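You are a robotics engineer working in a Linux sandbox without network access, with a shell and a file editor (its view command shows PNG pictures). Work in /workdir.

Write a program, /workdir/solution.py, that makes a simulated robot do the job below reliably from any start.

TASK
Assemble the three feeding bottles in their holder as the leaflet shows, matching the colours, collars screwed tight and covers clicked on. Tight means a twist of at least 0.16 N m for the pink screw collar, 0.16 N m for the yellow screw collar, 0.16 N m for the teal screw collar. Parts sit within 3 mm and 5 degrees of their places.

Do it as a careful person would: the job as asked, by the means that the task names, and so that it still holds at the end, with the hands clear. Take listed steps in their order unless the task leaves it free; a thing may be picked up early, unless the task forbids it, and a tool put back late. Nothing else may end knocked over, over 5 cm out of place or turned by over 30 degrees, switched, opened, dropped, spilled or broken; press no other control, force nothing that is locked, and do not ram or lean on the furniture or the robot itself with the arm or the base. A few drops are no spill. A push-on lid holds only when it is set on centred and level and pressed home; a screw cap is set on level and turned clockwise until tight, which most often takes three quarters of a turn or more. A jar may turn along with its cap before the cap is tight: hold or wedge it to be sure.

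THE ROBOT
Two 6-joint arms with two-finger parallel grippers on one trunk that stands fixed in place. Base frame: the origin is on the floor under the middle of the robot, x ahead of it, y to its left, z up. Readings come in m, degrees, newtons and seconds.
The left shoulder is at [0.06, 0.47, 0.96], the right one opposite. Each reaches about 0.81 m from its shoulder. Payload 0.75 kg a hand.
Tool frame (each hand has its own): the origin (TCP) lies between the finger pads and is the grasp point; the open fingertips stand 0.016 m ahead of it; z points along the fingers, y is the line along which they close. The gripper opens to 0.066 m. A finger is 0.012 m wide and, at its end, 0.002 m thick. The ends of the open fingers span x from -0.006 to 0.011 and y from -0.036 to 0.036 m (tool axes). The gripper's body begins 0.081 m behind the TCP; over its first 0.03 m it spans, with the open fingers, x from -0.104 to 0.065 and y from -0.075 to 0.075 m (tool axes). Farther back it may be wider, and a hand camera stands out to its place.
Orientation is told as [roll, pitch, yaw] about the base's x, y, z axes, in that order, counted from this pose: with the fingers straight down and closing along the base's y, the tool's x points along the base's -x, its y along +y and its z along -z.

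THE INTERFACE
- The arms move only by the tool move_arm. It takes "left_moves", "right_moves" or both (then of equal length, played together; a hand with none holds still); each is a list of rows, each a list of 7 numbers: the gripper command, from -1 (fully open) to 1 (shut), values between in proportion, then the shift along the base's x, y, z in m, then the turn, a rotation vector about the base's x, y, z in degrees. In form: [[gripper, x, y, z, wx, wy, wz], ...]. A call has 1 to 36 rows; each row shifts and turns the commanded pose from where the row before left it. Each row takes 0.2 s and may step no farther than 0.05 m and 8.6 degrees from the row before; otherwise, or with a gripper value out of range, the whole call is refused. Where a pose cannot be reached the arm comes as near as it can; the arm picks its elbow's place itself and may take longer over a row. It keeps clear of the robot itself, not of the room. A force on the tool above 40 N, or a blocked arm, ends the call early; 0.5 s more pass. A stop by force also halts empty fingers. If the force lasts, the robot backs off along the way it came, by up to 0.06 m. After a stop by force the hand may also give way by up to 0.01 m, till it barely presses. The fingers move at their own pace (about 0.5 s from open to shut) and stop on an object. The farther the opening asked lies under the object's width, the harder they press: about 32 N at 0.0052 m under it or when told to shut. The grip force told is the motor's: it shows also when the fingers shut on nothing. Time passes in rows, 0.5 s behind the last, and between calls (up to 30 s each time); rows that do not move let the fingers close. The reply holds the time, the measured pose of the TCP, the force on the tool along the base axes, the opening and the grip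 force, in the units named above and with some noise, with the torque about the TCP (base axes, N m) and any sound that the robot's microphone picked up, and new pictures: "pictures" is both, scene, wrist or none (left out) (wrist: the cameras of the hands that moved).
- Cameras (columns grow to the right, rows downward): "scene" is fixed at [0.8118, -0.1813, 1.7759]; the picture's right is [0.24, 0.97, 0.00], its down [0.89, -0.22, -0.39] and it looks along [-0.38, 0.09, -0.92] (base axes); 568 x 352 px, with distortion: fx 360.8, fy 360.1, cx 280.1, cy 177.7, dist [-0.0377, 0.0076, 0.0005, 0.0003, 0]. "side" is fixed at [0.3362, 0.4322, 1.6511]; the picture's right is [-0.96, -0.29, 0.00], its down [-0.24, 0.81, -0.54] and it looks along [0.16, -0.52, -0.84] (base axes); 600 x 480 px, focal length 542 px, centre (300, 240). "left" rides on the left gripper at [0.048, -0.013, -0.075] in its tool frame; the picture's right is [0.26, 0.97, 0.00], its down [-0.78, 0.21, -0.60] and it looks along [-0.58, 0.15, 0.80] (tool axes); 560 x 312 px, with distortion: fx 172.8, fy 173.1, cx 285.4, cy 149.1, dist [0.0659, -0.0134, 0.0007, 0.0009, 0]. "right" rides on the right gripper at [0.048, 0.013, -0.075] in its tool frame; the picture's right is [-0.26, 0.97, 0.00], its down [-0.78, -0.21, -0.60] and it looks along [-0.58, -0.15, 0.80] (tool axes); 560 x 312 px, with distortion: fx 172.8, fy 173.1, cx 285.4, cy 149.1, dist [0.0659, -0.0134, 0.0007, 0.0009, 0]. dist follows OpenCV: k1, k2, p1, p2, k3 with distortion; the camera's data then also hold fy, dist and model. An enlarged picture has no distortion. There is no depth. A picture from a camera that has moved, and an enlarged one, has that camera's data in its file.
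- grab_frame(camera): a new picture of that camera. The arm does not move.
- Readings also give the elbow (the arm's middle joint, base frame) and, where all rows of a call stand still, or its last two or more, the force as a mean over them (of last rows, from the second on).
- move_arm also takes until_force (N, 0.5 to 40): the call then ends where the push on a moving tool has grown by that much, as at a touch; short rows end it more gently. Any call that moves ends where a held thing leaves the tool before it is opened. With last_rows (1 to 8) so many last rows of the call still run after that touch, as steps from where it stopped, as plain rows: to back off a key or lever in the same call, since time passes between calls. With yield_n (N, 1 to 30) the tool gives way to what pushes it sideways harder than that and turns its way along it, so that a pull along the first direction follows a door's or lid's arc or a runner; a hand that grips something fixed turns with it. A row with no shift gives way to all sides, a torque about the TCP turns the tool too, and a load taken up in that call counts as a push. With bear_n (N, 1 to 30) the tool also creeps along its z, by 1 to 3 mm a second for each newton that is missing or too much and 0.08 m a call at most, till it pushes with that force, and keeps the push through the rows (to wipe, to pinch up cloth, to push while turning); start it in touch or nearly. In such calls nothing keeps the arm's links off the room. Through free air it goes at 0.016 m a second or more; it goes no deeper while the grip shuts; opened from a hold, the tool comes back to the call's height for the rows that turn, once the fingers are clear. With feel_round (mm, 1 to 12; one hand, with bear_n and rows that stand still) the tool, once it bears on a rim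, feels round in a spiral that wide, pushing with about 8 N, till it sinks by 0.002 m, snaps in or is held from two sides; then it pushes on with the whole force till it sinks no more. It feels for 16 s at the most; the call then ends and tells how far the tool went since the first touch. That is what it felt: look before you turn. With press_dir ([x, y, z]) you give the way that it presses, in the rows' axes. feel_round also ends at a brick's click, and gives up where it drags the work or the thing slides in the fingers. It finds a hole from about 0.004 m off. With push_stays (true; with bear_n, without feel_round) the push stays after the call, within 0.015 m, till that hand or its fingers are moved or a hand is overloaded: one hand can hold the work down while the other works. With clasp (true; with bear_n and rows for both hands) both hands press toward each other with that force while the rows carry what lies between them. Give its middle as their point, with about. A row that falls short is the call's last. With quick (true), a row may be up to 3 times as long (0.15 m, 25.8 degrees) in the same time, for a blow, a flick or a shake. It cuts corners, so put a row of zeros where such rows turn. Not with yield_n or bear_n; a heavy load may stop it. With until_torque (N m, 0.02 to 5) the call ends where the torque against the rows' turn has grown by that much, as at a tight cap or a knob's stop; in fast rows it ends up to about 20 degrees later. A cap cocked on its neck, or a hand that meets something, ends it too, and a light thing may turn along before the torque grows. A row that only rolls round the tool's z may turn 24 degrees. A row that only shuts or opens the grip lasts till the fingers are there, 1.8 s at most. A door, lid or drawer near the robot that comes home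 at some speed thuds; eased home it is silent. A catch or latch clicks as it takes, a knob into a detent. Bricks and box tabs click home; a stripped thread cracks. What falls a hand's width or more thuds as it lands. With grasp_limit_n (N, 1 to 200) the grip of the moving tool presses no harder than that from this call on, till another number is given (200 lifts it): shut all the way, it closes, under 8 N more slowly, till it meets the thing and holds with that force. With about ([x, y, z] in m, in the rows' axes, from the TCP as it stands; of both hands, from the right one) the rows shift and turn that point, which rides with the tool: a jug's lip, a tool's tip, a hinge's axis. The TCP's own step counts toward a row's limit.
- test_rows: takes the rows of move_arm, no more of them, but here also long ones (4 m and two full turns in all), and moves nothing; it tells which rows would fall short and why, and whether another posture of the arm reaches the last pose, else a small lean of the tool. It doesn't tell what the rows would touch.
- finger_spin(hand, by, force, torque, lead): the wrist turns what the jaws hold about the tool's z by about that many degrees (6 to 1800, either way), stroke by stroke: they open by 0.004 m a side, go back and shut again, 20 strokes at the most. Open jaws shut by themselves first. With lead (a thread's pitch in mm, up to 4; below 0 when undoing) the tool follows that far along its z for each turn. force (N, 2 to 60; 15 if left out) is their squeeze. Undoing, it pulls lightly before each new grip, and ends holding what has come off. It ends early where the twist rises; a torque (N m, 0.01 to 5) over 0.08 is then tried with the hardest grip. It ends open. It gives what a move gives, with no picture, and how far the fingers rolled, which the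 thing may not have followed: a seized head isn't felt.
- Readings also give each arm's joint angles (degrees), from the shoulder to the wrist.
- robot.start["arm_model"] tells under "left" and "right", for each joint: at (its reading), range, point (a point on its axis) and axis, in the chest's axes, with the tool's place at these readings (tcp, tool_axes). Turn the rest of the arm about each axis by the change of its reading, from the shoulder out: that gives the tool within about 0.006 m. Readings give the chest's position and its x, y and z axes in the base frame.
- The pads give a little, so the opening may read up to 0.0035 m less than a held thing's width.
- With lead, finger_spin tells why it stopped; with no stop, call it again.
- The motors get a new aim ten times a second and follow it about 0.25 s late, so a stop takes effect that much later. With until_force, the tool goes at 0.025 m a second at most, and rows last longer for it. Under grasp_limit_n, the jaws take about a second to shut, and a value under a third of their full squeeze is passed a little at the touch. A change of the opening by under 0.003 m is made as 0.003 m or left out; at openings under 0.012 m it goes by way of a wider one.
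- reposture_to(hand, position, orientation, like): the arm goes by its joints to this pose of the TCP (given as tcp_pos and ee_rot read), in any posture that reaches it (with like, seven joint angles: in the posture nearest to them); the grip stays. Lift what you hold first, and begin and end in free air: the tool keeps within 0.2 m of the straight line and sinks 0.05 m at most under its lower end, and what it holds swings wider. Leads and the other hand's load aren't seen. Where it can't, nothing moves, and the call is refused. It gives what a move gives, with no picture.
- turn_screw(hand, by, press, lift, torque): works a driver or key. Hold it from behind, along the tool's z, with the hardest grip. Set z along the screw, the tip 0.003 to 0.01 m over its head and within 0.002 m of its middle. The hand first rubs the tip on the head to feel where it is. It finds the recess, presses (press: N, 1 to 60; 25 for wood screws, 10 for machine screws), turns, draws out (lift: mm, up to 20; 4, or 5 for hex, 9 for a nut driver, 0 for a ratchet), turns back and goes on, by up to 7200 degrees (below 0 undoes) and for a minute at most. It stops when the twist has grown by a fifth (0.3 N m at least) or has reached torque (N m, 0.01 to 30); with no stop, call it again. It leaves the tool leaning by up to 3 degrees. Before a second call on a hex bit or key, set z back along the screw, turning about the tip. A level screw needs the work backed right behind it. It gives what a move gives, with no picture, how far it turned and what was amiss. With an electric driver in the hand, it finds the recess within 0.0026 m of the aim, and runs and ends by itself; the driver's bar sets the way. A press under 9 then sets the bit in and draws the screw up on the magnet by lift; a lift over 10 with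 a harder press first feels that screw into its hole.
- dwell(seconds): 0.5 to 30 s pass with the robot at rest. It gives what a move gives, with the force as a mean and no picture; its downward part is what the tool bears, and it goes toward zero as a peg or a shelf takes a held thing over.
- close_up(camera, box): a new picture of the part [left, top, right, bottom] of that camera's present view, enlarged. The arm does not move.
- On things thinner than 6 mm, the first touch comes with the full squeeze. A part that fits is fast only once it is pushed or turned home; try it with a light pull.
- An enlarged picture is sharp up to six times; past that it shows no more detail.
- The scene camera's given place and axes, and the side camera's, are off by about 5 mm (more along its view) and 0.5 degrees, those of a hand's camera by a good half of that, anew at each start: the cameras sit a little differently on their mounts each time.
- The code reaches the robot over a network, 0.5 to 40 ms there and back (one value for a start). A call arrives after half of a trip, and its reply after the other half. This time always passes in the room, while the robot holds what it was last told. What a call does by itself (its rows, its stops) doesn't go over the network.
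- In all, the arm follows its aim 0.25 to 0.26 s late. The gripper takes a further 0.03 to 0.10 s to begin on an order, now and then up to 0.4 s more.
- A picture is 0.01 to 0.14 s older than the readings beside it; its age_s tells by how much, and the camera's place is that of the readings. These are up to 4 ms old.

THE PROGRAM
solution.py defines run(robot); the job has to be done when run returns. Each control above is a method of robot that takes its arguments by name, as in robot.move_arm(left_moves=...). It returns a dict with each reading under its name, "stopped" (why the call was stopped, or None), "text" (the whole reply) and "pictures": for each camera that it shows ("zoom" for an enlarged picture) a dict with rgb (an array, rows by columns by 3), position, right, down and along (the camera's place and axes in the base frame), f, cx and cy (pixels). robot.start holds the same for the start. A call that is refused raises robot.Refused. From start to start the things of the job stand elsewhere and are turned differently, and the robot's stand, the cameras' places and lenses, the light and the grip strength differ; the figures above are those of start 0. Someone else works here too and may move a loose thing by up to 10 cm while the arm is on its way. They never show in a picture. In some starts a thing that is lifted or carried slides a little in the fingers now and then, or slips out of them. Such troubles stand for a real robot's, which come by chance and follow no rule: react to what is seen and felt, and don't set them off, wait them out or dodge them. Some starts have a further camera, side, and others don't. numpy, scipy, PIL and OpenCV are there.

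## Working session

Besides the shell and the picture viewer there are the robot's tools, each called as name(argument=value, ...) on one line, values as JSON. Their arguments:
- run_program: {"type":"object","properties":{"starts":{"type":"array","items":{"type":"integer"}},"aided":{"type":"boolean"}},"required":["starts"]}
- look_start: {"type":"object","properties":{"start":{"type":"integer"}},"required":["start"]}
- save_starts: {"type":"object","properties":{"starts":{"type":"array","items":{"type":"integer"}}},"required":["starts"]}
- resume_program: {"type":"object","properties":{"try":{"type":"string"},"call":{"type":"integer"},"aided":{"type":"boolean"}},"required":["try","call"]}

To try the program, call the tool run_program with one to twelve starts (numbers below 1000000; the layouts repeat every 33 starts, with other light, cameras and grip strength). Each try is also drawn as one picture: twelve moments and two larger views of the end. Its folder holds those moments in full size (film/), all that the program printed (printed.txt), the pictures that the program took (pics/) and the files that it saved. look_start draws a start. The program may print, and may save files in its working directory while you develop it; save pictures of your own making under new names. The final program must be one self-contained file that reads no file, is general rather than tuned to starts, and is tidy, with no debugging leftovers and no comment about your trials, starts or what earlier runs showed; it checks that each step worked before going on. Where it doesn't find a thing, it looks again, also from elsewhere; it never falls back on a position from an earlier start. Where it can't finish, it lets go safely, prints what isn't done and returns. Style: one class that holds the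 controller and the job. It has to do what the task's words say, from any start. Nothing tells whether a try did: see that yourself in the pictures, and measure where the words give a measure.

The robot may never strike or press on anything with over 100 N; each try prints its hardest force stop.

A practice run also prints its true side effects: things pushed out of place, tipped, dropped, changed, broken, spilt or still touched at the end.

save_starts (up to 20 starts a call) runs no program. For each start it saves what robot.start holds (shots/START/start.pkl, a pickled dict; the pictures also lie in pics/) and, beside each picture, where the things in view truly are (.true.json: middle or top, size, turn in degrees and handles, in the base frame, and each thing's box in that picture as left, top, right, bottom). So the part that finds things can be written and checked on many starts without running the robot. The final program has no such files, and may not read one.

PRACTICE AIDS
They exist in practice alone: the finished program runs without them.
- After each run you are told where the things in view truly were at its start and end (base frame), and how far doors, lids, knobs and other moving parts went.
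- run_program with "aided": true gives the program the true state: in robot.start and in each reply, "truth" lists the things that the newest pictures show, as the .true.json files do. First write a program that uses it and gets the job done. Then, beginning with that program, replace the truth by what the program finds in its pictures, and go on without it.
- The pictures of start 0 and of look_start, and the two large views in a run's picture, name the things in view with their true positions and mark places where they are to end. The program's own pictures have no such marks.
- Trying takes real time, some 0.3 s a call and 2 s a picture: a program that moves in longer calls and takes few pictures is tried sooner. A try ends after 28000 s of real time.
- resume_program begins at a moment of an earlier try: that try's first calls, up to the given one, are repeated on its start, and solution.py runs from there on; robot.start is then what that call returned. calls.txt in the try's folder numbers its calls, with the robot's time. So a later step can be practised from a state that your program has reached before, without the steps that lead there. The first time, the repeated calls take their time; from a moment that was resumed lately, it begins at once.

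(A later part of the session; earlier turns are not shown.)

```bash
cd /workdir/dev; cat src/50_hand.py src/60_job.py
```

```text
# ---------------------------------------------------------------- the gripper and its grasps

FULL_GAP = 0.066
# Sections of a finger (mm, tool frame): z, x from and to, and y from and to beyond half the gap.
FINGER = np.array([(-70, -20, 22, 3, 25), (-35, -22, 27, 2, 25), (0, -11, 13, 0, 9), (16, -6, 6.5, 0, 2.5)])
# Boxes (mm, tool frame) round the rail, the two camera housings and the wrist.
HAND_BOXES = (((-28, -76, -112), (33, 76, -74)), ((-106, -24, -130), (-56, 24, -76)), ((38, -26, -97), (66, 26, -72)),
              ((-56, -26, -180), (26, 26, -112)), ((-36, -36, -235), (36, 36, -180)))
# Where each kind of part is taken (mm): height on its axis, how far ahead of the TCP that lies, its width there.
GRIPS = {"bottle": ((72, 3, 50), (55, 3, 50), (72, 9, 50)), "tube": ((77.5, 9, 36.2),), "teat": ((14, 8, 30.2),),
         "collar": ((13, 10, 47.2),), "cover": ((22, 4, 45.4), (22, 9, 45.4))}
GRIP_FORCES = {"bottle": 16, "tube": 14, "teat": 8, "collar": 16, "cover": 14}
# For each kind (mm): its place above the bottle's foot, and how far over that place it clears what is there,
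# is lined up, has entered, and is let go.
SEATS = {"bottle": (0, 40, 31, 14, 1), "tube": (29.8, 90, 22, 8, 8), "teat": (108.6, 26, 14, 1, 1),
         "collar": (95.2, 69, 27, 7, 6), "cover": (112.2, 54, 12, 2, 2)}
# The collar's thread: how far it sinks and turns. The twist read when it is tight allows for the joints' friction.
THREAD_DEPTH, THREAD_TURN, TIGHT_TWIST = 6.5 * MM, 720 * DEG, 0.36
# Tipped this far on the edge of its foot, a bottle is wedged in its ring, more and more firmly.
WEDGE_TILTS, FOOT_RADIUS = np.array([6, 7.5, 9]) * DEG, 22.5 * MM
# How far each finger stands off a part: as it is taken (in the open, or where room is short), left, or turned.
TAKING_MARGINS, LEAVING_MARGIN, STROKE_MARGIN = (8 * MM, 4 * MM), 5 * MM, 4 * MM


def hand_points(gap):
    """Points on the gripper's outside (tool frame), each with the room it needs and how much its room counts."""
    fingers = []
    for z in (16, 11, 5, -2, -10, -18, -26, -35, -46, -58, -70):
        x0, x1, y0, y1 = (np.interp(z, FINGER[:, 0], FINGER[:, k]) for k in range(1, 5))
        fingers += [(x, side * (y + gap / MM / 2), z) for x in np.linspace(x0, x1, 3 if z > -15 else 5)
                    for y in (y0, y1) for side in (1, -1)]
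    body = []
    for low, high in HAND_BOXES:
        grid = np.stack(np.meshgrid(*(np.linspace(a, b, int((b - a) / 17) + 2) for a, b in zip(low, high))), -1)
        body.append(grid[((grid == low) | (grid == high)).any(-1)])
    points = np.vstack([fingers, *body]) * MM
    behind = 0.016 - points[:, 2]
    return np.c_[points, np.interp(behind, (0, 0.08), (MM, 4 * MM)), np.interp(behind, (0.01, 0.04), (4, 1))]


def grasp_table(poses, width, risk=0.0, slant=0.0, suits=False):
    """Grasps: tool pose in the part's frame (but for a turn about its axis), width held, risk, slant from the top,
    and whether the grasp suits the work in the holder, where the camera must see under the part."""
    columns = dict(width=width, risk=risk, slant=slant, suits=suits)
    table = np.zeros(poses.size // 16, [("pose", float, (4, 4))] + [(name, np.asarray(column).dtype)
                                                                   for name, column in columns.items()])
    table["pose"] = poses.reshape(-1, 4, 4)
    for name, column in columns.items():
        table[name] = np.ravel(column)
    return table


def grasps_across(height, ahead, slants, skews=(0,)):
    """Tool poses that close across a part's axis, with their slants, skews, and whether the camera is underneath."""
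    slant, skew, roll = np.meshgrid(np.multiply(slants, DEG), np.multiply(skews, DEG), (0, np.pi))
    poses = frame(UP * height * MM) @ turn(0, skew) @ tool_pose((0, 0, 0), 0, slant, roll) @ frame(-UP * ahead * MM)
    return poses, slant, np.abs(skew), roll == 0


@cache
def grasps(kind):
    """All grasps of a kind of part. A tube in a tight corner may be pulled out by its stem, boss or head."""
    tables = []
    for height, ahead, width in GRIPS[kind]:
        poses, slant, _, camera_under = grasps_across(height, ahead, range(0, 181, 5))
        tables.append(grasp_table(poses, width * MM, 0.0, slant, camera_under))
    if kind == "tube":
        for height, ahead, risk in ((52, 11, 1), (36, 11, 1.5), (20, 11, 2), (55, 14, 2.5), (36, 14, 3)):
            poses, slant, skew, _ = grasps_across(height, ahead, range(30, 151, 10), (-25, 0, 25))
            tables.append(grasp_table(poses, 7.8 * MM, risk + 2 * np.abs(slant - 90 * DEG) + 3 * skew))
        tables.append(grasp_table(grasps_across(83, 15, range(15, 50, 10))[0], 25.6 * MM, 3.0))
        lean, skew, roll = np.meshgrid(np.arange(-40, 41, 20) * DEG, np.arange(-15, 16, 15) * DEG, (-90 * DEG, 90 * DEG))
        ends = frame([-0.007, 0, 0.076]) @ turn(2, lean) @ tool_pose((0, 0, 0), 0, 90 * DEG + skew, roll)
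        tables.append(grasp_table(ends @ frame(-UP * 0.016), 23 * MM, 4 + 4 * np.abs(skew)))
    return np.concatenate(tables).view(np.recarray)


def opening(width, margin):
    return min(width + 2 * margin, FULL_GAP)


def strain(q):
    """How awkward postures are: 1 or more for each joint near a limit or a singularity, infinite beyond."""
    waist, shoulder, elbow, twist, pitch, roll = np.moveaxis(q / DEG, -1, 0)
    near = np.stack([(52 - elbow) / 14, (elbow - 128) / 20, (38 - pitch) / 14, (pitch - 90) / 20, (shoulder - 52) / 14,
                     (np.abs(waist) - 90) / 20, (np.abs(twist) - 90) / 45, (np.abs(roll) - 100) / 45])
    cost = (np.maximum(near, 0) ** 2 + 6 * np.maximum(near - 1.1, 0)).sum(0) + 0.15 * (twist ** 2 + roll ** 2) / 90 ** 2
    return np.where((np.moveaxis(near, 0, -1) < (1.7, 1.15, 1.9, 1.15, 1.15, 1.15, 1.15, 1.4)).all(-1), cost, np.inf)


def tipped(foot, way, angle):
    """The foot of a bottle that is tipped sideways on its edge."""
    edge = foot[:3, 3] + FOOT_RADIUS * way
    return frame(edge, rotation(np.cross(UP, way) * angle)) @ frame(-edge) @ foot


def backed_off(T, distance):
    """Tool poses drawn back half along the fingers and half upward."""
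    return frame(unit(UP - T[..., :3, 2]) * distance) @ T


# ---------------------------------------------------------------- the controller and the job

class BottleJob:
    """Finds the parts, calibrates both arms with their cameras, and assembles the bottles step by step."""

    TABLE_HEIGHT_GUESS = 0.75
    PARKED = np.array([45, -35, 128, 0, 80, 0]) * DEG
    TURNS = turn(2, np.arange(0, 360, 7.5) * DEG)

    def __init__(self, robot):
        self.robot, self.reading = robot, robot.start
        self.arms = [self.make_arm(hand) for hand in HANDS]
        self.fixed_cameras = [Record(name=name, lens=lens_of(picture), T=picture_pose(picture), gain=None)
                              for name, picture in robot.start["pictures"].items() if name not in HANDS]
        self.board = self.leaflet = None
        self.loose = []
        self.stacks = {colour: [] for colour in COLOURS}
        self.clicked = False
        self.MISHAPS = (RuntimeError, ValueError, robot.Refused)

    def make_arm(self, hand):
        model = self.robot.start["arm_model"][hand]
        shoulder = np.add(self.robot.start["chest position"], model["point"][1])
        picture = self.robot.start["pictures"][hand]
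        arm = Record(name=hand, side=np.sign(shoulder[1]), shoulder=shoulder, lens=lens_of(picture), gain=np.ones(3),
                     errors=np.zeros(15), sightings=[], lead=np.zeros(6), gap=FULL_GAP, held=None)
        arm.mount = inverse(self.read_pose(arm)) @ picture_pose(picture)
        arm.planned = arm.reached = self.joints(arm)
        return arm

    def note(self, *words):
        pass

    # ---- where the arms are

    def read_pose(self, arm):
        turned = Rotation.from_euler("xyz", self.reading[arm.name + "_ee_rot"], degrees=True).as_matrix()
        return frame(self.reading[arm.name + "_tcp_pos"], turned @ np.diag([-1.0, 1, -1]))

    def joints(self, arm):
        return solve_joints(frame(-arm.shoulder) @ self.read_pose(arm))

    def tool(self, arm, q=None, errors=None):
        """The tool's true pose for joint readings q (default: the present ones)."""
        errors = arm.errors if errors is None else errors
        return frame(arm.shoulder + errors[6:9]) @ forward((self.joints(arm) if q is None else q) + errors[:6])

    def joints_for(self, arm, T):
        return solve_joints(frame(-arm.shoulder - arm.errors[6:9]) @ T) - arm.errors[:6]

    def camera_mount(self, arm, errors=None):
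        errors = arm.errors if errors is None else errors
        return arm.mount @ frame(errors[9:12], rotation(errors[12:]))

    def finger_gap(self, arm):
        return self.reading[arm.name + "_finger_gap"]

    # ---- motion

    def command(self, arm, rows, **options):
        self.reading = self.robot.move_arm(**{arm.name + "_moves": rows}, **options)
        self.clicked |= any(word in self.reading["text"].partition("heard:")[2] for word in ("snap", "click"))
        return self.reading["stopped"]

    def follow(self, arm, path, blind=False, lead=None):
        """Lead the joints along a path, commanding each beyond its friction, or by a fixed lead.

        The path starts where the arm is measured to be or, if blind, where the last path ended.
        """
        last, ahead = arm.planned, arm.lead
        if not blind:
            last = self.joints(arm)
            ahead = np.clip(ahead - (last - arm.reached), -dead_band(last), dead_band(last))
        aim, rows, stopped = forward(last + ahead), [], None
        grip = float(np.clip(1 - 2 * arm.gap / FULL_GAP, -1, 1))
        for q in path:
            ahead, last = np.clip(ahead + 10 * (q - last), -dead_band(q), dead_band(q)) if lead is None else lead, q
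            step = difference(forward(q + ahead), aim)
            count = int(max(norm(step[:3]) / 0.049, norm(step[3:]) / (8.5 * DEG))) + 1
            rows += [[grip, *(step[:3] / count).tolist(), *(step[3:] / count / DEG).tolist()]] * count
            aim = forward(q + ahead)
        while rows and not stopped:
            stopped, rows = self.command(arm, rows[:36]), rows[36:]
        arm.reached = self.joints(arm)
        arm.planned, arm.lead = (arm.reached, np.zeros(6)) if stopped else (last, ahead)
        if stopped:
            raise RuntimeError(stopped)

    def move_joints(self, arm, corners, pace=1.0):
        """Go through joint-space corners, easing in and out."""
        corners = [self.joints(arm), *corners]
        path = np.vstack([np.linspace(a, b, 25) for a, b in zip(corners, corners[1:])])
        poses = forward(path)
        steps = np.array([difference(a, b) for a, b in zip(poses[1:], poses)])
        cost = np.max([norm(steps[:, :3]) / 0.042, norm(steps[:, 3:]) / (7.5 * DEG),
                       np.abs(np.diff(path, axis=0)).max(1) / (9 * DEG)], 0) / pace
        rows = np.r_[0, np.cumsum(cost + 1e-6)]
        speeds = np.r_[0.4, 0.75, np.ones(max(int(rows[-1] - 1.5), 0)), 0.7, 0.4, 0.15, 0]
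        marks = np.cumsum(speeds) / speeds.sum() * rows[-1]
        self.follow(arm, np.array([np.interp(marks, rows, joint) for joint in path.T]).T)

    def move_line(self, arm, T, step=0.012):
        start = self.tool(arm)
        way = difference(T, start)
        count = int(max(norm(way[:3]) / step, norm(way[3:]) / (4 * DEG))) + 1
        self.move_through(arm, [displaced(start, way * k / count) for k in range(1, count + 1)])

    def move_through(self, arm, poses, forces=np.zeros(3), **options):
        """Lead the tool through poses while it exerts a force, or one for each pose."""
        path = self.joints_for(arm, np.array(poses))
        if np.isnan(path).any():
            raise RuntimeError("a pose is out of reach")
        forces = np.broadcast_to(forces, (len(path), 3))
        self.follow(arm, [q + bend(q, force) for q, force in zip(path, forces)], **options)

    def settle(self, arm, T, sideways=0.7 * MM, upright=3 * MM, tries=4):
        """Correct until the tool is within these distances of T, sparing the shoulder, which sticks the most."""
        for _ in range(tries):
            q, error = self.joints(arm), difference(T, self.tool(arm))
            if self.bears(arm):
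                error[2] = max(error[2], 0)
            level = abs(error[2]) < upright
            if level and norm(error[:2]) < sideways and norm(error[3:]) < 1.5 * DEG:
                break
            scale = np.array([0.2 * MM, 0.2 * MM, 2 * MM, 0.7 * DEG, 0.7 * DEG, DEG])
            damping = np.diag(1 / np.array([5, 0.08 if level else 5, 5, 5, 5, 5]) / DEG)
            self.follow(arm, [q + np.linalg.lstsq(np.vstack([jacobian_of(q) / scale[:, None], damping]),
                                                  np.r_[error / scale, np.zeros(6)], rcond=None)[0]])

    def bears(self, arm):
        """Whether the tool presses down on something, beyond what the joints' friction shows."""
        return self.reading[arm.name + "_ft_force"][2] > 7.5

    def relax(self, arm):
        """Stop pressing: bring the command back to where the arm is."""
        self.follow(arm, [self.joints(arm)], blind=True, lead=np.zeros(6))

    def lift(self, arm, height):
        """Go straight up by a height, or as far as the arm reaches."""
        options = frame(UP * np.linspace(height, 0, 9)[:, None]) @ self.tool(arm)
        usable = self.joints_for(arm, options)[:, 2] > min(self.joints(arm)[2] - DEG, 24 * DEG)
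        self.move_line(arm, options[np.argmax(usable)], 0.008)

    def set_gap(self, arm, gap, **options):
        arm.gap = gap
        if self.command(arm, [[1 - 2 * gap / FULL_GAP] + [0.0] * 6], **options):
            arm.planned, arm.reached, arm.lead = self.joints(arm), self.joints(arm), np.zeros(6)

    def travel(self, arm, goal):
        """Go to a posture by the lowest way that keeps clear of everything."""
        for other in self.arms:
            if other is not arm:
                self.park(other)
        self.go_clear(arm, goal)

    def park(self, arm):
        goal = self.PARKED * [arm.side, 1, 1, 1, 1, 1]
        if np.abs(self.joints(arm) - goal).max() > 6 * DEG:
            self.go_clear(arm, goal)

    def go_clear(self, arm, goal):
        start = self.joints(arm)
        routes = [[goal]] if self.board is None else [
            [self.raised(arm, start, up), self.raised(arm, goal, down), goal]
            for up, down in ((0, 0), (0.04, 0.04), (0.09, 0.03), (0.03, 0.09), (0.09, 0.09), (0.15, 0.08),
                             (0.08, 0.15), (0.16, 0.16), (0.24, 0.24))]
        best = (-np.inf, routes[0])
        for route in routes if self.board is not None else ():
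            corners = [start, *route]
            path = np.vstack([np.linspace(a, b, int(np.abs(b - a).max() / (1.5 * DEG)) + 2)
                              for a, b in zip(corners, corners[1:])])
            poses = self.tool(arm, path)
            room = self.clearance(poses, self.moving_points(arm), cap=0.04)
            away = [norm(poses[:, :3, 3] - poses[end, :3, 3]) for end in (0, -1)]
            wanted = np.min([np.full(len(room), 0.025), room[0] - 2 * MM + 0.2 * away[0],
                             room[-1] - 2 * MM + 0.2 * away[1]], 0)
            best = max(best, ((room - wanted).min(), route), key=lambda option: option[0])
            if best[0] >= 0:
                break
        self.move_joints(arm, best[1], 0.8 if arm.held else 1.0)

    def raised(self, arm, q, height):
        """The posture with the tool that much higher, drawn toward the shoulder if need be."""
        T = frame(UP * height) @ self.tool(arm, q)
        inward = unit((arm.shoulder - T[:3, 3] + HAND_LENGTH * T[:3, 2]) * [1, 1, 0])
        options = self.joints_for(arm, frame(inward * np.arange(0, 0.2, 0.01)[:, None]) @ T)
        usable = np.flatnonzero(options[:, 2] >= min(q[2], 50 * DEG) - DEG)
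        if height == 0 or not len(usable):
            return q
        higher = options[usable[0]]
        if higher[4] < 22 * DEG or np.abs(higher - q)[3:].max() > 45 * DEG:
            higher[3:] = q[3:]
        return higher

    # ---- keeping clear

    def ring_pose(self, colour):
        return self.board @ RING_PLACES[colour]

    def bodies(self, without=()):
        """Shape and pose of every ring and every part that no hand holds."""
        parts = self.loose + [part for stack in self.stacks.values() for part in stack]
        return ([(SHAPES["ring", colour], self.ring_pose(colour)) for colour in COLOURS]
                + [(part.shape, part.T) for part in parts if not any(part is other for other in without)])

    def moving_points(self, arm):
        if not arm.held:
            return hand_points(arm.gap)
        return np.vstack([hand_points(self.finger_gap(arm)), self.load_points(arm)])

    def load_points(self, arm):
        load = apply(inverse(arm.held.grasp), arm.held.shape.skin[::2])
        return np.c_[load, np.tile([0, 1], (len(load), 1))]

    def clearance(self, poses, points, bodies=None, cap=0.02):
        """For each pose, the least room that the points (with their needs and weights) have to spare."""
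        world = (points[:, :3] @ np.swapaxes(poses[:, :3, :3], 1, 2) + poses[:, None, :3, 3]).reshape(-1, 3)
        local = apply(inverse(self.board), world)
        room = local[:, 2] + BOARD_THICKNESS
        low = np.flatnonzero(local[:, 2] < 2 * RACK[1][2] + cap + 0.005)
        for box in (BOARD, JIG, RACK):
            room[low] = np.minimum(room[low], box_distance(local[low], *box))
        if self.leaflet is not None:
            far = np.flatnonzero(local[:, 0] > 0.1)
            sheet = apply(inverse(self.leaflet @ turn(1, -LEAFLET_SLOPE)), world[far])
            half = np.array([*LEAFLET_SIZE, 0.1]) / 2
            room[far] = np.minimum(room[far], box_distance(sheet, half * [1, 0, -1], half) - 0.004)
        near = np.flatnonzero(world[:, 0] < 0.25)
        for arm in self.arms:
            for middle, half in ((arm.shoulder, (0.11, 0.11, 0.05)), (arm.shoulder * [1, 0, 0.5], (0.12, 0.62, 0.37))):
                room[near] = np.minimum(room[near], box_distance(world[near], middle, half))
        low = np.flatnonzero(local[:, 2] < 0.17 + cap)
        x, y = world[low, 0].copy(), world[low, 1].copy()
        for shape, T in self.bodies() if bodies is None else bodies:
            middle = apply(T, shape.middle)
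            span = shape.radius + shape.height / 2 * np.abs(T[:2, 2]) + cap + 0.005
            near = low[(np.abs(x - middle[0]) < span[0]) & (np.abs(y - middle[1]) < span[1])]
            room[near] = np.minimum(room[near], shape_distance(shape, apply(inverse(T), world[near])))
        return np.minimum(((room.reshape(len(poses), -1) - points[:, 3]) * points[:, 4]).min(1), cap)

    # ---- cameras

    def enlarged(self, camera, box):
        box = np.clip(box, 0, np.tile(camera.lens.size, 2))
        return self.robot.close_up(camera=camera.name, box=box.round(1).tolist())["pictures"]["zoom"]

    def whole_picture(self, camera):
        return self.robot.grab_frame(camera=camera.name)["pictures"][camera.name]

    def hand_view(self, arm, points=None, margin=0.012):
        """A view from the hand's camera, enlarged round the points if any are given. It carries the tool's pose."""
        if points is None:
            picture = self.whole_picture(arm)
        else:
            camera = Record(**vars(arm.lens), T=self.tool(arm) @ self.camera_mount(arm))
            pixels = np.clip(project(camera, points), 0, camera.size)
            border = margin * camera.f[0] / max(np.median(depth(camera, points)), 0.05) + 4
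            half = camera.size / 2 * np.clip(((np.ptp(pixels, axis=0) + 2 * border) / camera.size).max(), 0.22, 1)
            middle = np.clip((pixels.min(0) + pixels.max(0)) / 2, half, camera.size - half)
            picture = self.enlarged(arm, np.r_[middle - half, middle + half])
        q = solve_joints(frame(-arm.shoulder) @ picture_pose(picture) @ inverse(arm.mount))
        view = make_view(picture, arm.gain, self.tool(arm, q) @ self.camera_mount(arm))
        view.q, view.tool, view.picture, view.doubt = q, self.tool(arm, q), picture, 0.3
        return view

    def register(self, view, spread, reaches):
        """Correct a view's camera pose on the board's edges. Returns the fit."""
        fit = align([view], board_edges, self.board, apply(inverse(self.board), view.T[:3, 3]), spread, reaches)
        fit.camera = self.board @ inverse(fit.T) @ view.T
        return fit

    def find_board(self):
        """Take the board as the measure of all things, and place the fixed cameras by it."""
        views = []
        for camera in self.fixed_cameras:
            picture = self.whole_picture(camera)
            view = make_view(picture, 1, camera.T)
            guess = rough_board(view, self.TABLE_HEIGHT_GUESS) if self.board is None else self.board
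            colour = mat_colour(view, guess)
            if colour is None:
                continue
            view = make_view(picture, MAT_RGB / colour, camera.T)
            fit = align([view], board_edges, guess, np.zeros(3), [0.02, 0.02, 0.03, 0.012, 0.012, 0.05],
                        [10, 7, 5, 3, 2, 2])
            self.note("board", camera.name, fit.support, fit.count)
            if fit.support > 0.35:
                if self.board is None:
                    self.board = frame(fit.T[:3, 3]) @ turn(2, np.arctan2(fit.T[1, 0], fit.T[0, 0]))
                view.T = camera.T = self.board @ inverse(fit.T) @ camera.T
                camera.gain = MAT_RGB / colour
                views.append(view)
        self.fixed_cameras = [camera for camera in self.fixed_cameras if camera.gain is not None]
        if not views:
            raise RuntimeError("the work board is not to be seen")
        self.leaflet = find_leaflet(views, self.board)

    def overview(self, camera):
        """The table round the board in one sharp view, joined from enlarged pictures."""
        lens = Record(**vars(camera.lens), T=camera.T)
        area = apply(self.board, np.moveaxis(np.mgrid[-0.21:0.38:0.02, -0.6:0.61:0.02, -0.01:0.12:0.11], 0, -1))
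        pixels = project(lens, area.reshape(-1, 3))
        pixels = pixels[in_view(lens, pixels)]
        zoom = np.clip(900 * norm(camera.T[:3, 3] - self.board[:3, 3]) / lens.f[0], 1.5, 3.5)
        tile = lens.size / zoom
        low, high = pixels.min(0), np.maximum(pixels.max(0) - tile, pixels.min(0))
        pictures = []
        for corner in np.stack(np.meshgrid(*(np.linspace(a, b, int(np.ceil((b - a) / (0.94 * size))) + 1)
                                             for a, b, size in zip(low, high, tile))), -1).reshape(-1, 2):
            if ((pixels > corner + 6) & (pixels < corner + tile - 6)).all(1).any():
                pictures.append(self.enlarged(camera, np.r_[corner, corner + tile]))
        view = make_view(stitch(pictures), camera.gain, camera.T)
        fit = self.register(view, [0.004] * 3 + [0.004] * 3, [5, 3, 2, 2])
        if fit.support > 0.25:
            view.T = camera.T = fit.camera
        hide_surroundings(view, self.board, self.leaflet)
        for stack in self.stacks.values():
            for part in stack:
                hide(view, apply(part.T, part.shape.skin))
        return view

    def still_wanted(self):
        return [(kind, None if kind in ("tube", "teat") else colour)
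                for colour in COLOURS for kind in STEPS[len(self.stacks[colour]):]]

    def survey(self, closely=False):
        """Find the parts that are not yet in the holder, with the fixed cameras and, if closely, the hands' too."""
        for arm in self.arms:
            self.park(arm)
        views = [self.overview(camera) for camera in self.fixed_cameras]
        for arm in self.arms if closely else ():
            for lookout in ((-0.1, 0.38, 0.3, 0, 15, 0), (-0.05, 0.12, 0.3, 0, 0, 0), (0, 0.25, 0.3, 0, 0, 150)):
                if self.look_from(arm, *lookout):
                    views.append(self.overview(Record(name=arm.name, lens=arm.lens, gain=arm.gain,
                                                      T=self.tool(arm) @ self.camera_mount(arm))))
        self.loose = find_parts(views, self.still_wanted(), self.board)
        self.note("survey", views)

    def look_from(self, arm, x, y, z, tilt, swing, roll):
        """Go to a place over the arm's side of the board, or as near as it reaches. Returns whether it could."""
        place = apply(self.board, np.array([x, arm.side * y, z]))
        outward = (place - arm.shoulder) * [1, 1, 0]
        T = tool_pose(place, np.arctan2(outward[1], outward[0]) + arm.side * swing * DEG, tilt * DEG,
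                      arm.side * roll * DEG)
        options = self.joints_for(arm, frame(-outward * np.arange(0, 0.4, 0.02)[:, None]) @ T)
        usable = np.flatnonzero(options[:, 2] > 45 * DEG)
        if len(usable):
            self.travel(arm, options[usable[0]])
        return len(usable) > 0

    # ---- calibration

    def calibrate(self, arm):
        """Learn where the arm truly is from how its camera sees the board in several postures."""
        colours = []
        for lookout in ((-0.1, 0.2, 0.24, 0, 0, 0), (-0.12, 0.08, 0.21, 10, -30, -50), (-0.12, 0.1, 0.2, 35, -25, -130),
                        (-0.15, 0.05, 0.2, 25, 0, 0), (-0.1, 0.1, 0.2, 35, 20, 40), (-0.1, 0.22, 0.22, 20, 35, 70),
                        (-0.05, 0.15, 0.21, 45, 15, 140)):
            if self.look_from(arm, *lookout):
                view = self.hand_view(arm)
                colour = mat_colour(make_view(view.picture, 1, view.T), self.board)
                if colour is not None:
                    colours.append(colour)
                    arm.gain = MAT_RGB / np.median(colours, 0)
                    self.add_sighting(arm, view)
        if len(arm.sightings) < 4:
            raise RuntimeError(f"the {arm.name} hand's camera does not make out the board")

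    def add_sighting(self, arm, seen):
        """Add a view of the board to the arm's calibration."""
        fits = []
        for nod, pan in ((0, 0), (0.05, 0), (-0.05, 0), (0, 0.05), (0, -0.05))[:1 if len(arm.sightings) > 3 else 5]:
            view = make_view(seen.picture, arm.gain, seen.T @ turn(0, nod) @ turn(1, pan))
            fits.append(self.register(view, [0.02] * 3 + [0.06] * 3, [20, 14, 10, 6, 4, 3, 2, 2]))
        fit = max(fits, key=lambda fit: fit.count)
        self.note("sighting", arm.name, fit.count, fit.support, difference(fit.camera, seen.T) / np.repeat([MM, DEG], 3))
        if fit.count < 100 or fit.support < 0.4:
            return
        covariance = np.linalg.inv(fit.information) + np.diag(np.repeat([0.8 * MM, 0.15 * DEG], 3) ** 2)
        arm.sightings.append((seen.q, fit.camera, np.linalg.inv(np.linalg.cholesky(covariance))))
        spread = np.r_[np.array([1.5, 1.5, 1.5, 3, 3, 3]) * DEG, [0.015] * 3, [0.003] * 3, [0.35 * DEG] * 3]

        def misfit(scaled):
            errors = scaled * spread
            mount = self.camera_mount(arm, errors)
            return np.concatenate([scaled] + [weight @ difference(self.tool(arm, q, errors) @ mount, camera)
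                                              for q, camera, weight in arm.sightings])

        arm.errors = least_squares(misfit, arm.errors / spread, loss="soft_l1", f_scale=2).x * spread
```

```bash
cd /workdir/dev; cat src/70_plan.py
```

```text
    # ---- choosing grasps

    def rate(self, arm, T, holds, margin, bodies=None, lifts=(0,), turns=TURNS):
        """Cost of each grasp (columns) at each turn about the axis (rows) of a part at pose T, and the tool poses.

        The fingers are open by a margin, and the tool must also reach the poses lifts higher.
        Without bodies, only the ground is kept clear of.
        """
        poses = (T @ turns)[:, None] @ holds.pose
        cost = np.where((poses[..., 2, 2] < 0.05) & (np.abs(poses[..., 2, 1]) < 0.72), 0.0, np.inf)
        if abs(T[2, 2]) < 0.8:
            cost += (poses[..., 2, 1] / 0.3) ** 2
        for lift in lifts:
            usable = np.isfinite(cost)
            cost[usable] += strain(self.joints_for(arm, frame(UP * lift) @ poses[usable])) / len(lifts)
        ground = ground_height(apply(inverse(self.board), T[:3, 3]), (BOARD,) if bodies is None else ())
        for width in np.unique(holds.width):
            points = hand_points(opening(width, margin))
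            usable = np.isfinite(cost) & (holds.width == width)
            lowest = (poses[usable][:, 2] @ np.c_[points[:, :3], np.ones(len(points))].T).min(1)
            cost[usable] += np.where(lowest > self.board[2, 3] + ground, 0, np.inf)
            usable &= np.isfinite(cost)
            if bodies is not None and usable.any():
                room = np.concatenate([np.minimum(self.clearance(chunk, points, bodies, 0.012),
                                                  self.clearance(backed_off(chunk, 0.025), points, bodies, 0.012))
                                       for chunk in np.array_split(poses[usable], usable.sum() // 150 + 1)])
                cost[usable] += np.where(room > 0, 2 * (1 - room / 0.012) ** 2, np.inf)
        return cost, poses

    def seat_pose(self, kind, colour):
        return self.ring_pose(colour) @ frame(UP * SEATS[kind][0] * MM)

    def rate_seat(self, arm, kind, colour, holds):
        _, clear, _, _, drop = np.array(SEATS[kind]) * MM
        return self.rate(arm, frame(UP * drop) @ self.seat_pose(kind, colour), holds, LEAVING_MARGIN, self.bodies(),
                         (0, clear - drop))[0]

    def seat_costs(self, arm, kind, colour):
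        """For each grasp, the cost of setting the part into its place with it."""
        holds = grasps(kind)
        cost = np.full(len(holds), np.inf)
        usable = holds.suits & (holds.slant > 17 * DEG) & (holds.slant < 82 * DEG)
        cost[usable] = self.rate_seat(arm, kind, colour, holds[usable]).min(0)
        return cost + ((holds.slant - 35 * DEG) / (45 * DEG)) ** 2

    def pick_costs(self, arm, part, T, usable, careful=True, margin=TAKING_MARGINS[0]):
        """For each of the usable grasps, the cost of taking the part from pose T with it, and the tool's pose."""
        holds = grasps(part.kind)
        cost, poses = np.full(len(holds), np.inf), np.zeros_like(holds.pose)
        if usable.any():
            bodies = self.bodies([part]) + [(part.shape, T)] if careful else None
            costs, options = self.rate(arm, T, holds[usable], margin, bodies, (0, 0.03))
            cost[usable], poses[usable] = costs.min(0), options[costs.argmin(0), np.arange(usable.sum())]
        return cost, poses

    def free_spots(self, part):
        """Places on the mat, in front of the holder or beside it, with room round them."""
        spots = np.moveaxis(np.mgrid[-0.125:0.06:0.02, -0.3:0.31:0.02, 0:1], 0, -1).reshape(-1, 3)
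        room = np.minimum(box_distance(spots, *JIG) + 0.01, box_distance(spots, *RACK))
        preference = np.abs(spots[:, 1]) * 0.1 + np.maximum(spots[:, 0], 0) * 0.2
        spots = apply(self.board, spots)
        for shape, T in self.bodies([part]):
            room = np.minimum(room, norm((spots[:, None] - apply(T, shape.skin[::5]))[..., :2]).min(1))
        chosen = []
        for index in np.argsort(preference - np.minimum(room, 0.075)):
            if room[index] > part.shape.radius + 0.012 and all(norm(spots[index] - spot) > 0.055 for spot in chosen):
                chosen.append(spots[index])
        return chosen[:8]

    def has_room(self, part, T):
        """Whether a part at pose T lies on the board, clear of everything."""
        skin = apply(T, part.shape.skin[::3])
        local = apply(inverse(self.board), skin)
        rooms = [shape_distance(shape, apply(inverse(pose), skin)).min() for shape, pose in self.neighbours(T, [part])]
        rooms += [box_distance(local, *box).min() for box in (JIG, RACK)]
        return min(rooms) > 0.008 and (np.abs(local[:, :2]) < BOARD[1][:2]).all()

    def stances(self, part, lying):
        """Ways to set a part down on the mat: its pose at rest, its pose as it is let go, and a cost."""
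        kind, shape, result = part.kind, part.shape, []
        lie = next(tilt for tilt, _, _ in RESTS[kind] if tilt > 60)
        for spot in self.free_spots(part):
            if lying:
                for heading in np.arange(0, 360, 20) * DEG:
                    T = resting_pose(shape, spot, heading, [lie], self.board)
                    T = frame((spot - apply(T, shape.middle)) * [1, 1, 0]) @ T
                    result.append((T, T, 1.0))
            elif kind != "tube":
                T = frame(spot)
                result.append((T, T, 0.0))
                for lean in {"teat": (15, 30), "collar": (15, 30), "cover": (12,)}.get(kind, ()):
                    result += [(T, resting_pose(shape, spot, heading, [lean], self.board), lean / 12)
                               for heading in np.arange(0, 360, 45) * DEG]
        return [stance for stance in result if self.has_room(part, stance[1])]

    def best_stance(self, part, offers, finishes):
        """The best way to set the part down so that some arm can then take it to its place, or None.

        offers: (arm, grasps, their costs so far); finishes: (arm, cost of seating with each grasp).
        """
        def onward(T, careful):
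            key = (T.tobytes(), careful)
            if key not in known:
                known[key] = min((self.pick_costs(arm, part, T, np.isfinite(cost), careful)[0] + cost).min()
                                 for arm, cost in finishes)
            return known[key]

        def judge(stance, offer, careful):
            (rest, release, cost), (arm, holds, before) = stance, offer
            costs, poses = self.rate(arm, release, holds, LEAVING_MARGIN, self.bodies([part]) if careful else None,
                                     (0, 0.03))
            row, index = np.unravel_index(np.argmin(costs + before), costs.shape)
            cost += costs[row, index] + before[index]
            if np.isfinite(cost):
                cost += min(onward(rest, careful), 30)
            return Record(cost=cost, arm=arm, index=index, pose=poses[row, index], rest=rest)

        known, best = {}, Record(cost=np.inf)
        for lying in (False, True):
            rough = [(judge(stance, offer, False).cost, stance, offer)
                     for stance in self.stances(part, lying) for offer in offers]
            for rank, (cost, stance, offer) in enumerate(sorted(rough, key=lambda option: option[0])[:40]):
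                if cost + rank / 8 < best.cost:
                    best = min(best, judge(stance, offer, True), key=lambda option: option.cost)
            if best.cost < 8:
                break
        return best if np.isfinite(best.cost) else None

    def plan_pick(self, part, colour, detours=True):
        """How to take a part that is meant for a ring, directly or to set it down for a better grasp; or None."""
        holds = grasps(part.kind)
        finishes = [(arm, self.seat_costs(arm, part.kind, colour)) for arm in self.arms]
        best = Record(cost=np.inf)
        for extra, margin in zip((0, 2), TAKING_MARGINS):
            for arm, finish in finishes if best.cost > extra else ():
                cost, poses = self.pick_costs(arm, part, part.T, np.isfinite(finish), margin=margin)
                cost += finish + extra
                index = np.argmin(cost)
                if cost[index] < best.cost:
                    best = Record(arm=arm, pose=poses[index], width=holds.width[index], margin=margin,
                                  cost=cost[index], direct=True)
        for extra, margin in zip((3, 5), TAKING_MARGINS) if detours else ():
            offers, poses = [], {}
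            for arm in self.arms if best.cost > 2.5 * extra - 3 else ():
                cost, options = self.pick_costs(arm, part, part.T, np.ones(len(holds), bool), margin=margin)
                cost += holds.risk
                usable = np.argsort(cost)[:40]
                usable = usable[cost[usable] < cost.min() + 4]
                if len(usable):
                    offers.append((arm, holds[usable], cost[usable]))
                    poses[arm.name] = options[usable], holds.width[usable]
            stance = self.best_stance(part, offers, finishes) if offers else None
            if stance and stance.cost + extra < best.cost:
                pose, width = (column[stance.index] for column in poses[stance.arm.name])
                best = Record(arm=stance.arm, pose=pose, width=width, margin=margin, cost=stance.cost + extra,
                              direct=False, rest=stance.rest)
        return best if np.isfinite(best.cost) else None

    def plan_strokes(self, colour, lean):
        """How to turn a collar: arm, grasp, the way to tip the bottle, and the turns at which a stroke starts and ends."""
        holds = grasps("collar")
        holds = holds[holds.suits & (holds.slant > 12 * DEG) & (holds.slant < 72 * DEG)]
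        holds.pose = frame(-UP * 0.002) @ holds.pose
        foot, level = self.ring_pose(colour), frame(UP * SEATS["collar"][0] * MM)
        angles = np.arange(165, -166, -5) * DEG
        plans = []
        for arm in self.arms:
            upright = self.rate(arm, foot @ level, holds, STROKE_MARGIN, self.bodies(), (0, THREAD_DEPTH),
                                turn(2, angles))[0]
            sideways = unit(np.cross(UP, foot[:3, 3] - arm.shoulder))
            for way in (sideways, -sideways) if lean else (sideways,):
                cost = np.maximum(upright, self.rate(arm, tipped(foot, way, lean) @ level, holds, 0,
                                                     self.bodies(self.stacks[colour]), (0,), turn(2, angles))[0])
                for steps in range(4, 10 if lean else 25):
                    worst = (np.lib.stride_tricks.sliding_window_view(cost, steps + 1, 0).max(-1) + holds.slant
                             + (12 if lean else 30) / steps)
                    first, index = np.unravel_index(worst.argmin(), worst.shape)
                    plans.append(Record(arm=arm, hold=holds.pose[index], way=way, lean=lean, cost=worst.min(),
                                        first=angles[first], last=angles[first + steps]))
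        best = min(plans, key=lambda plan: plan.cost)
        if not np.isfinite(best.cost):
            raise RuntimeError(f"there is no way to turn the {colour} collar")
        return best
```

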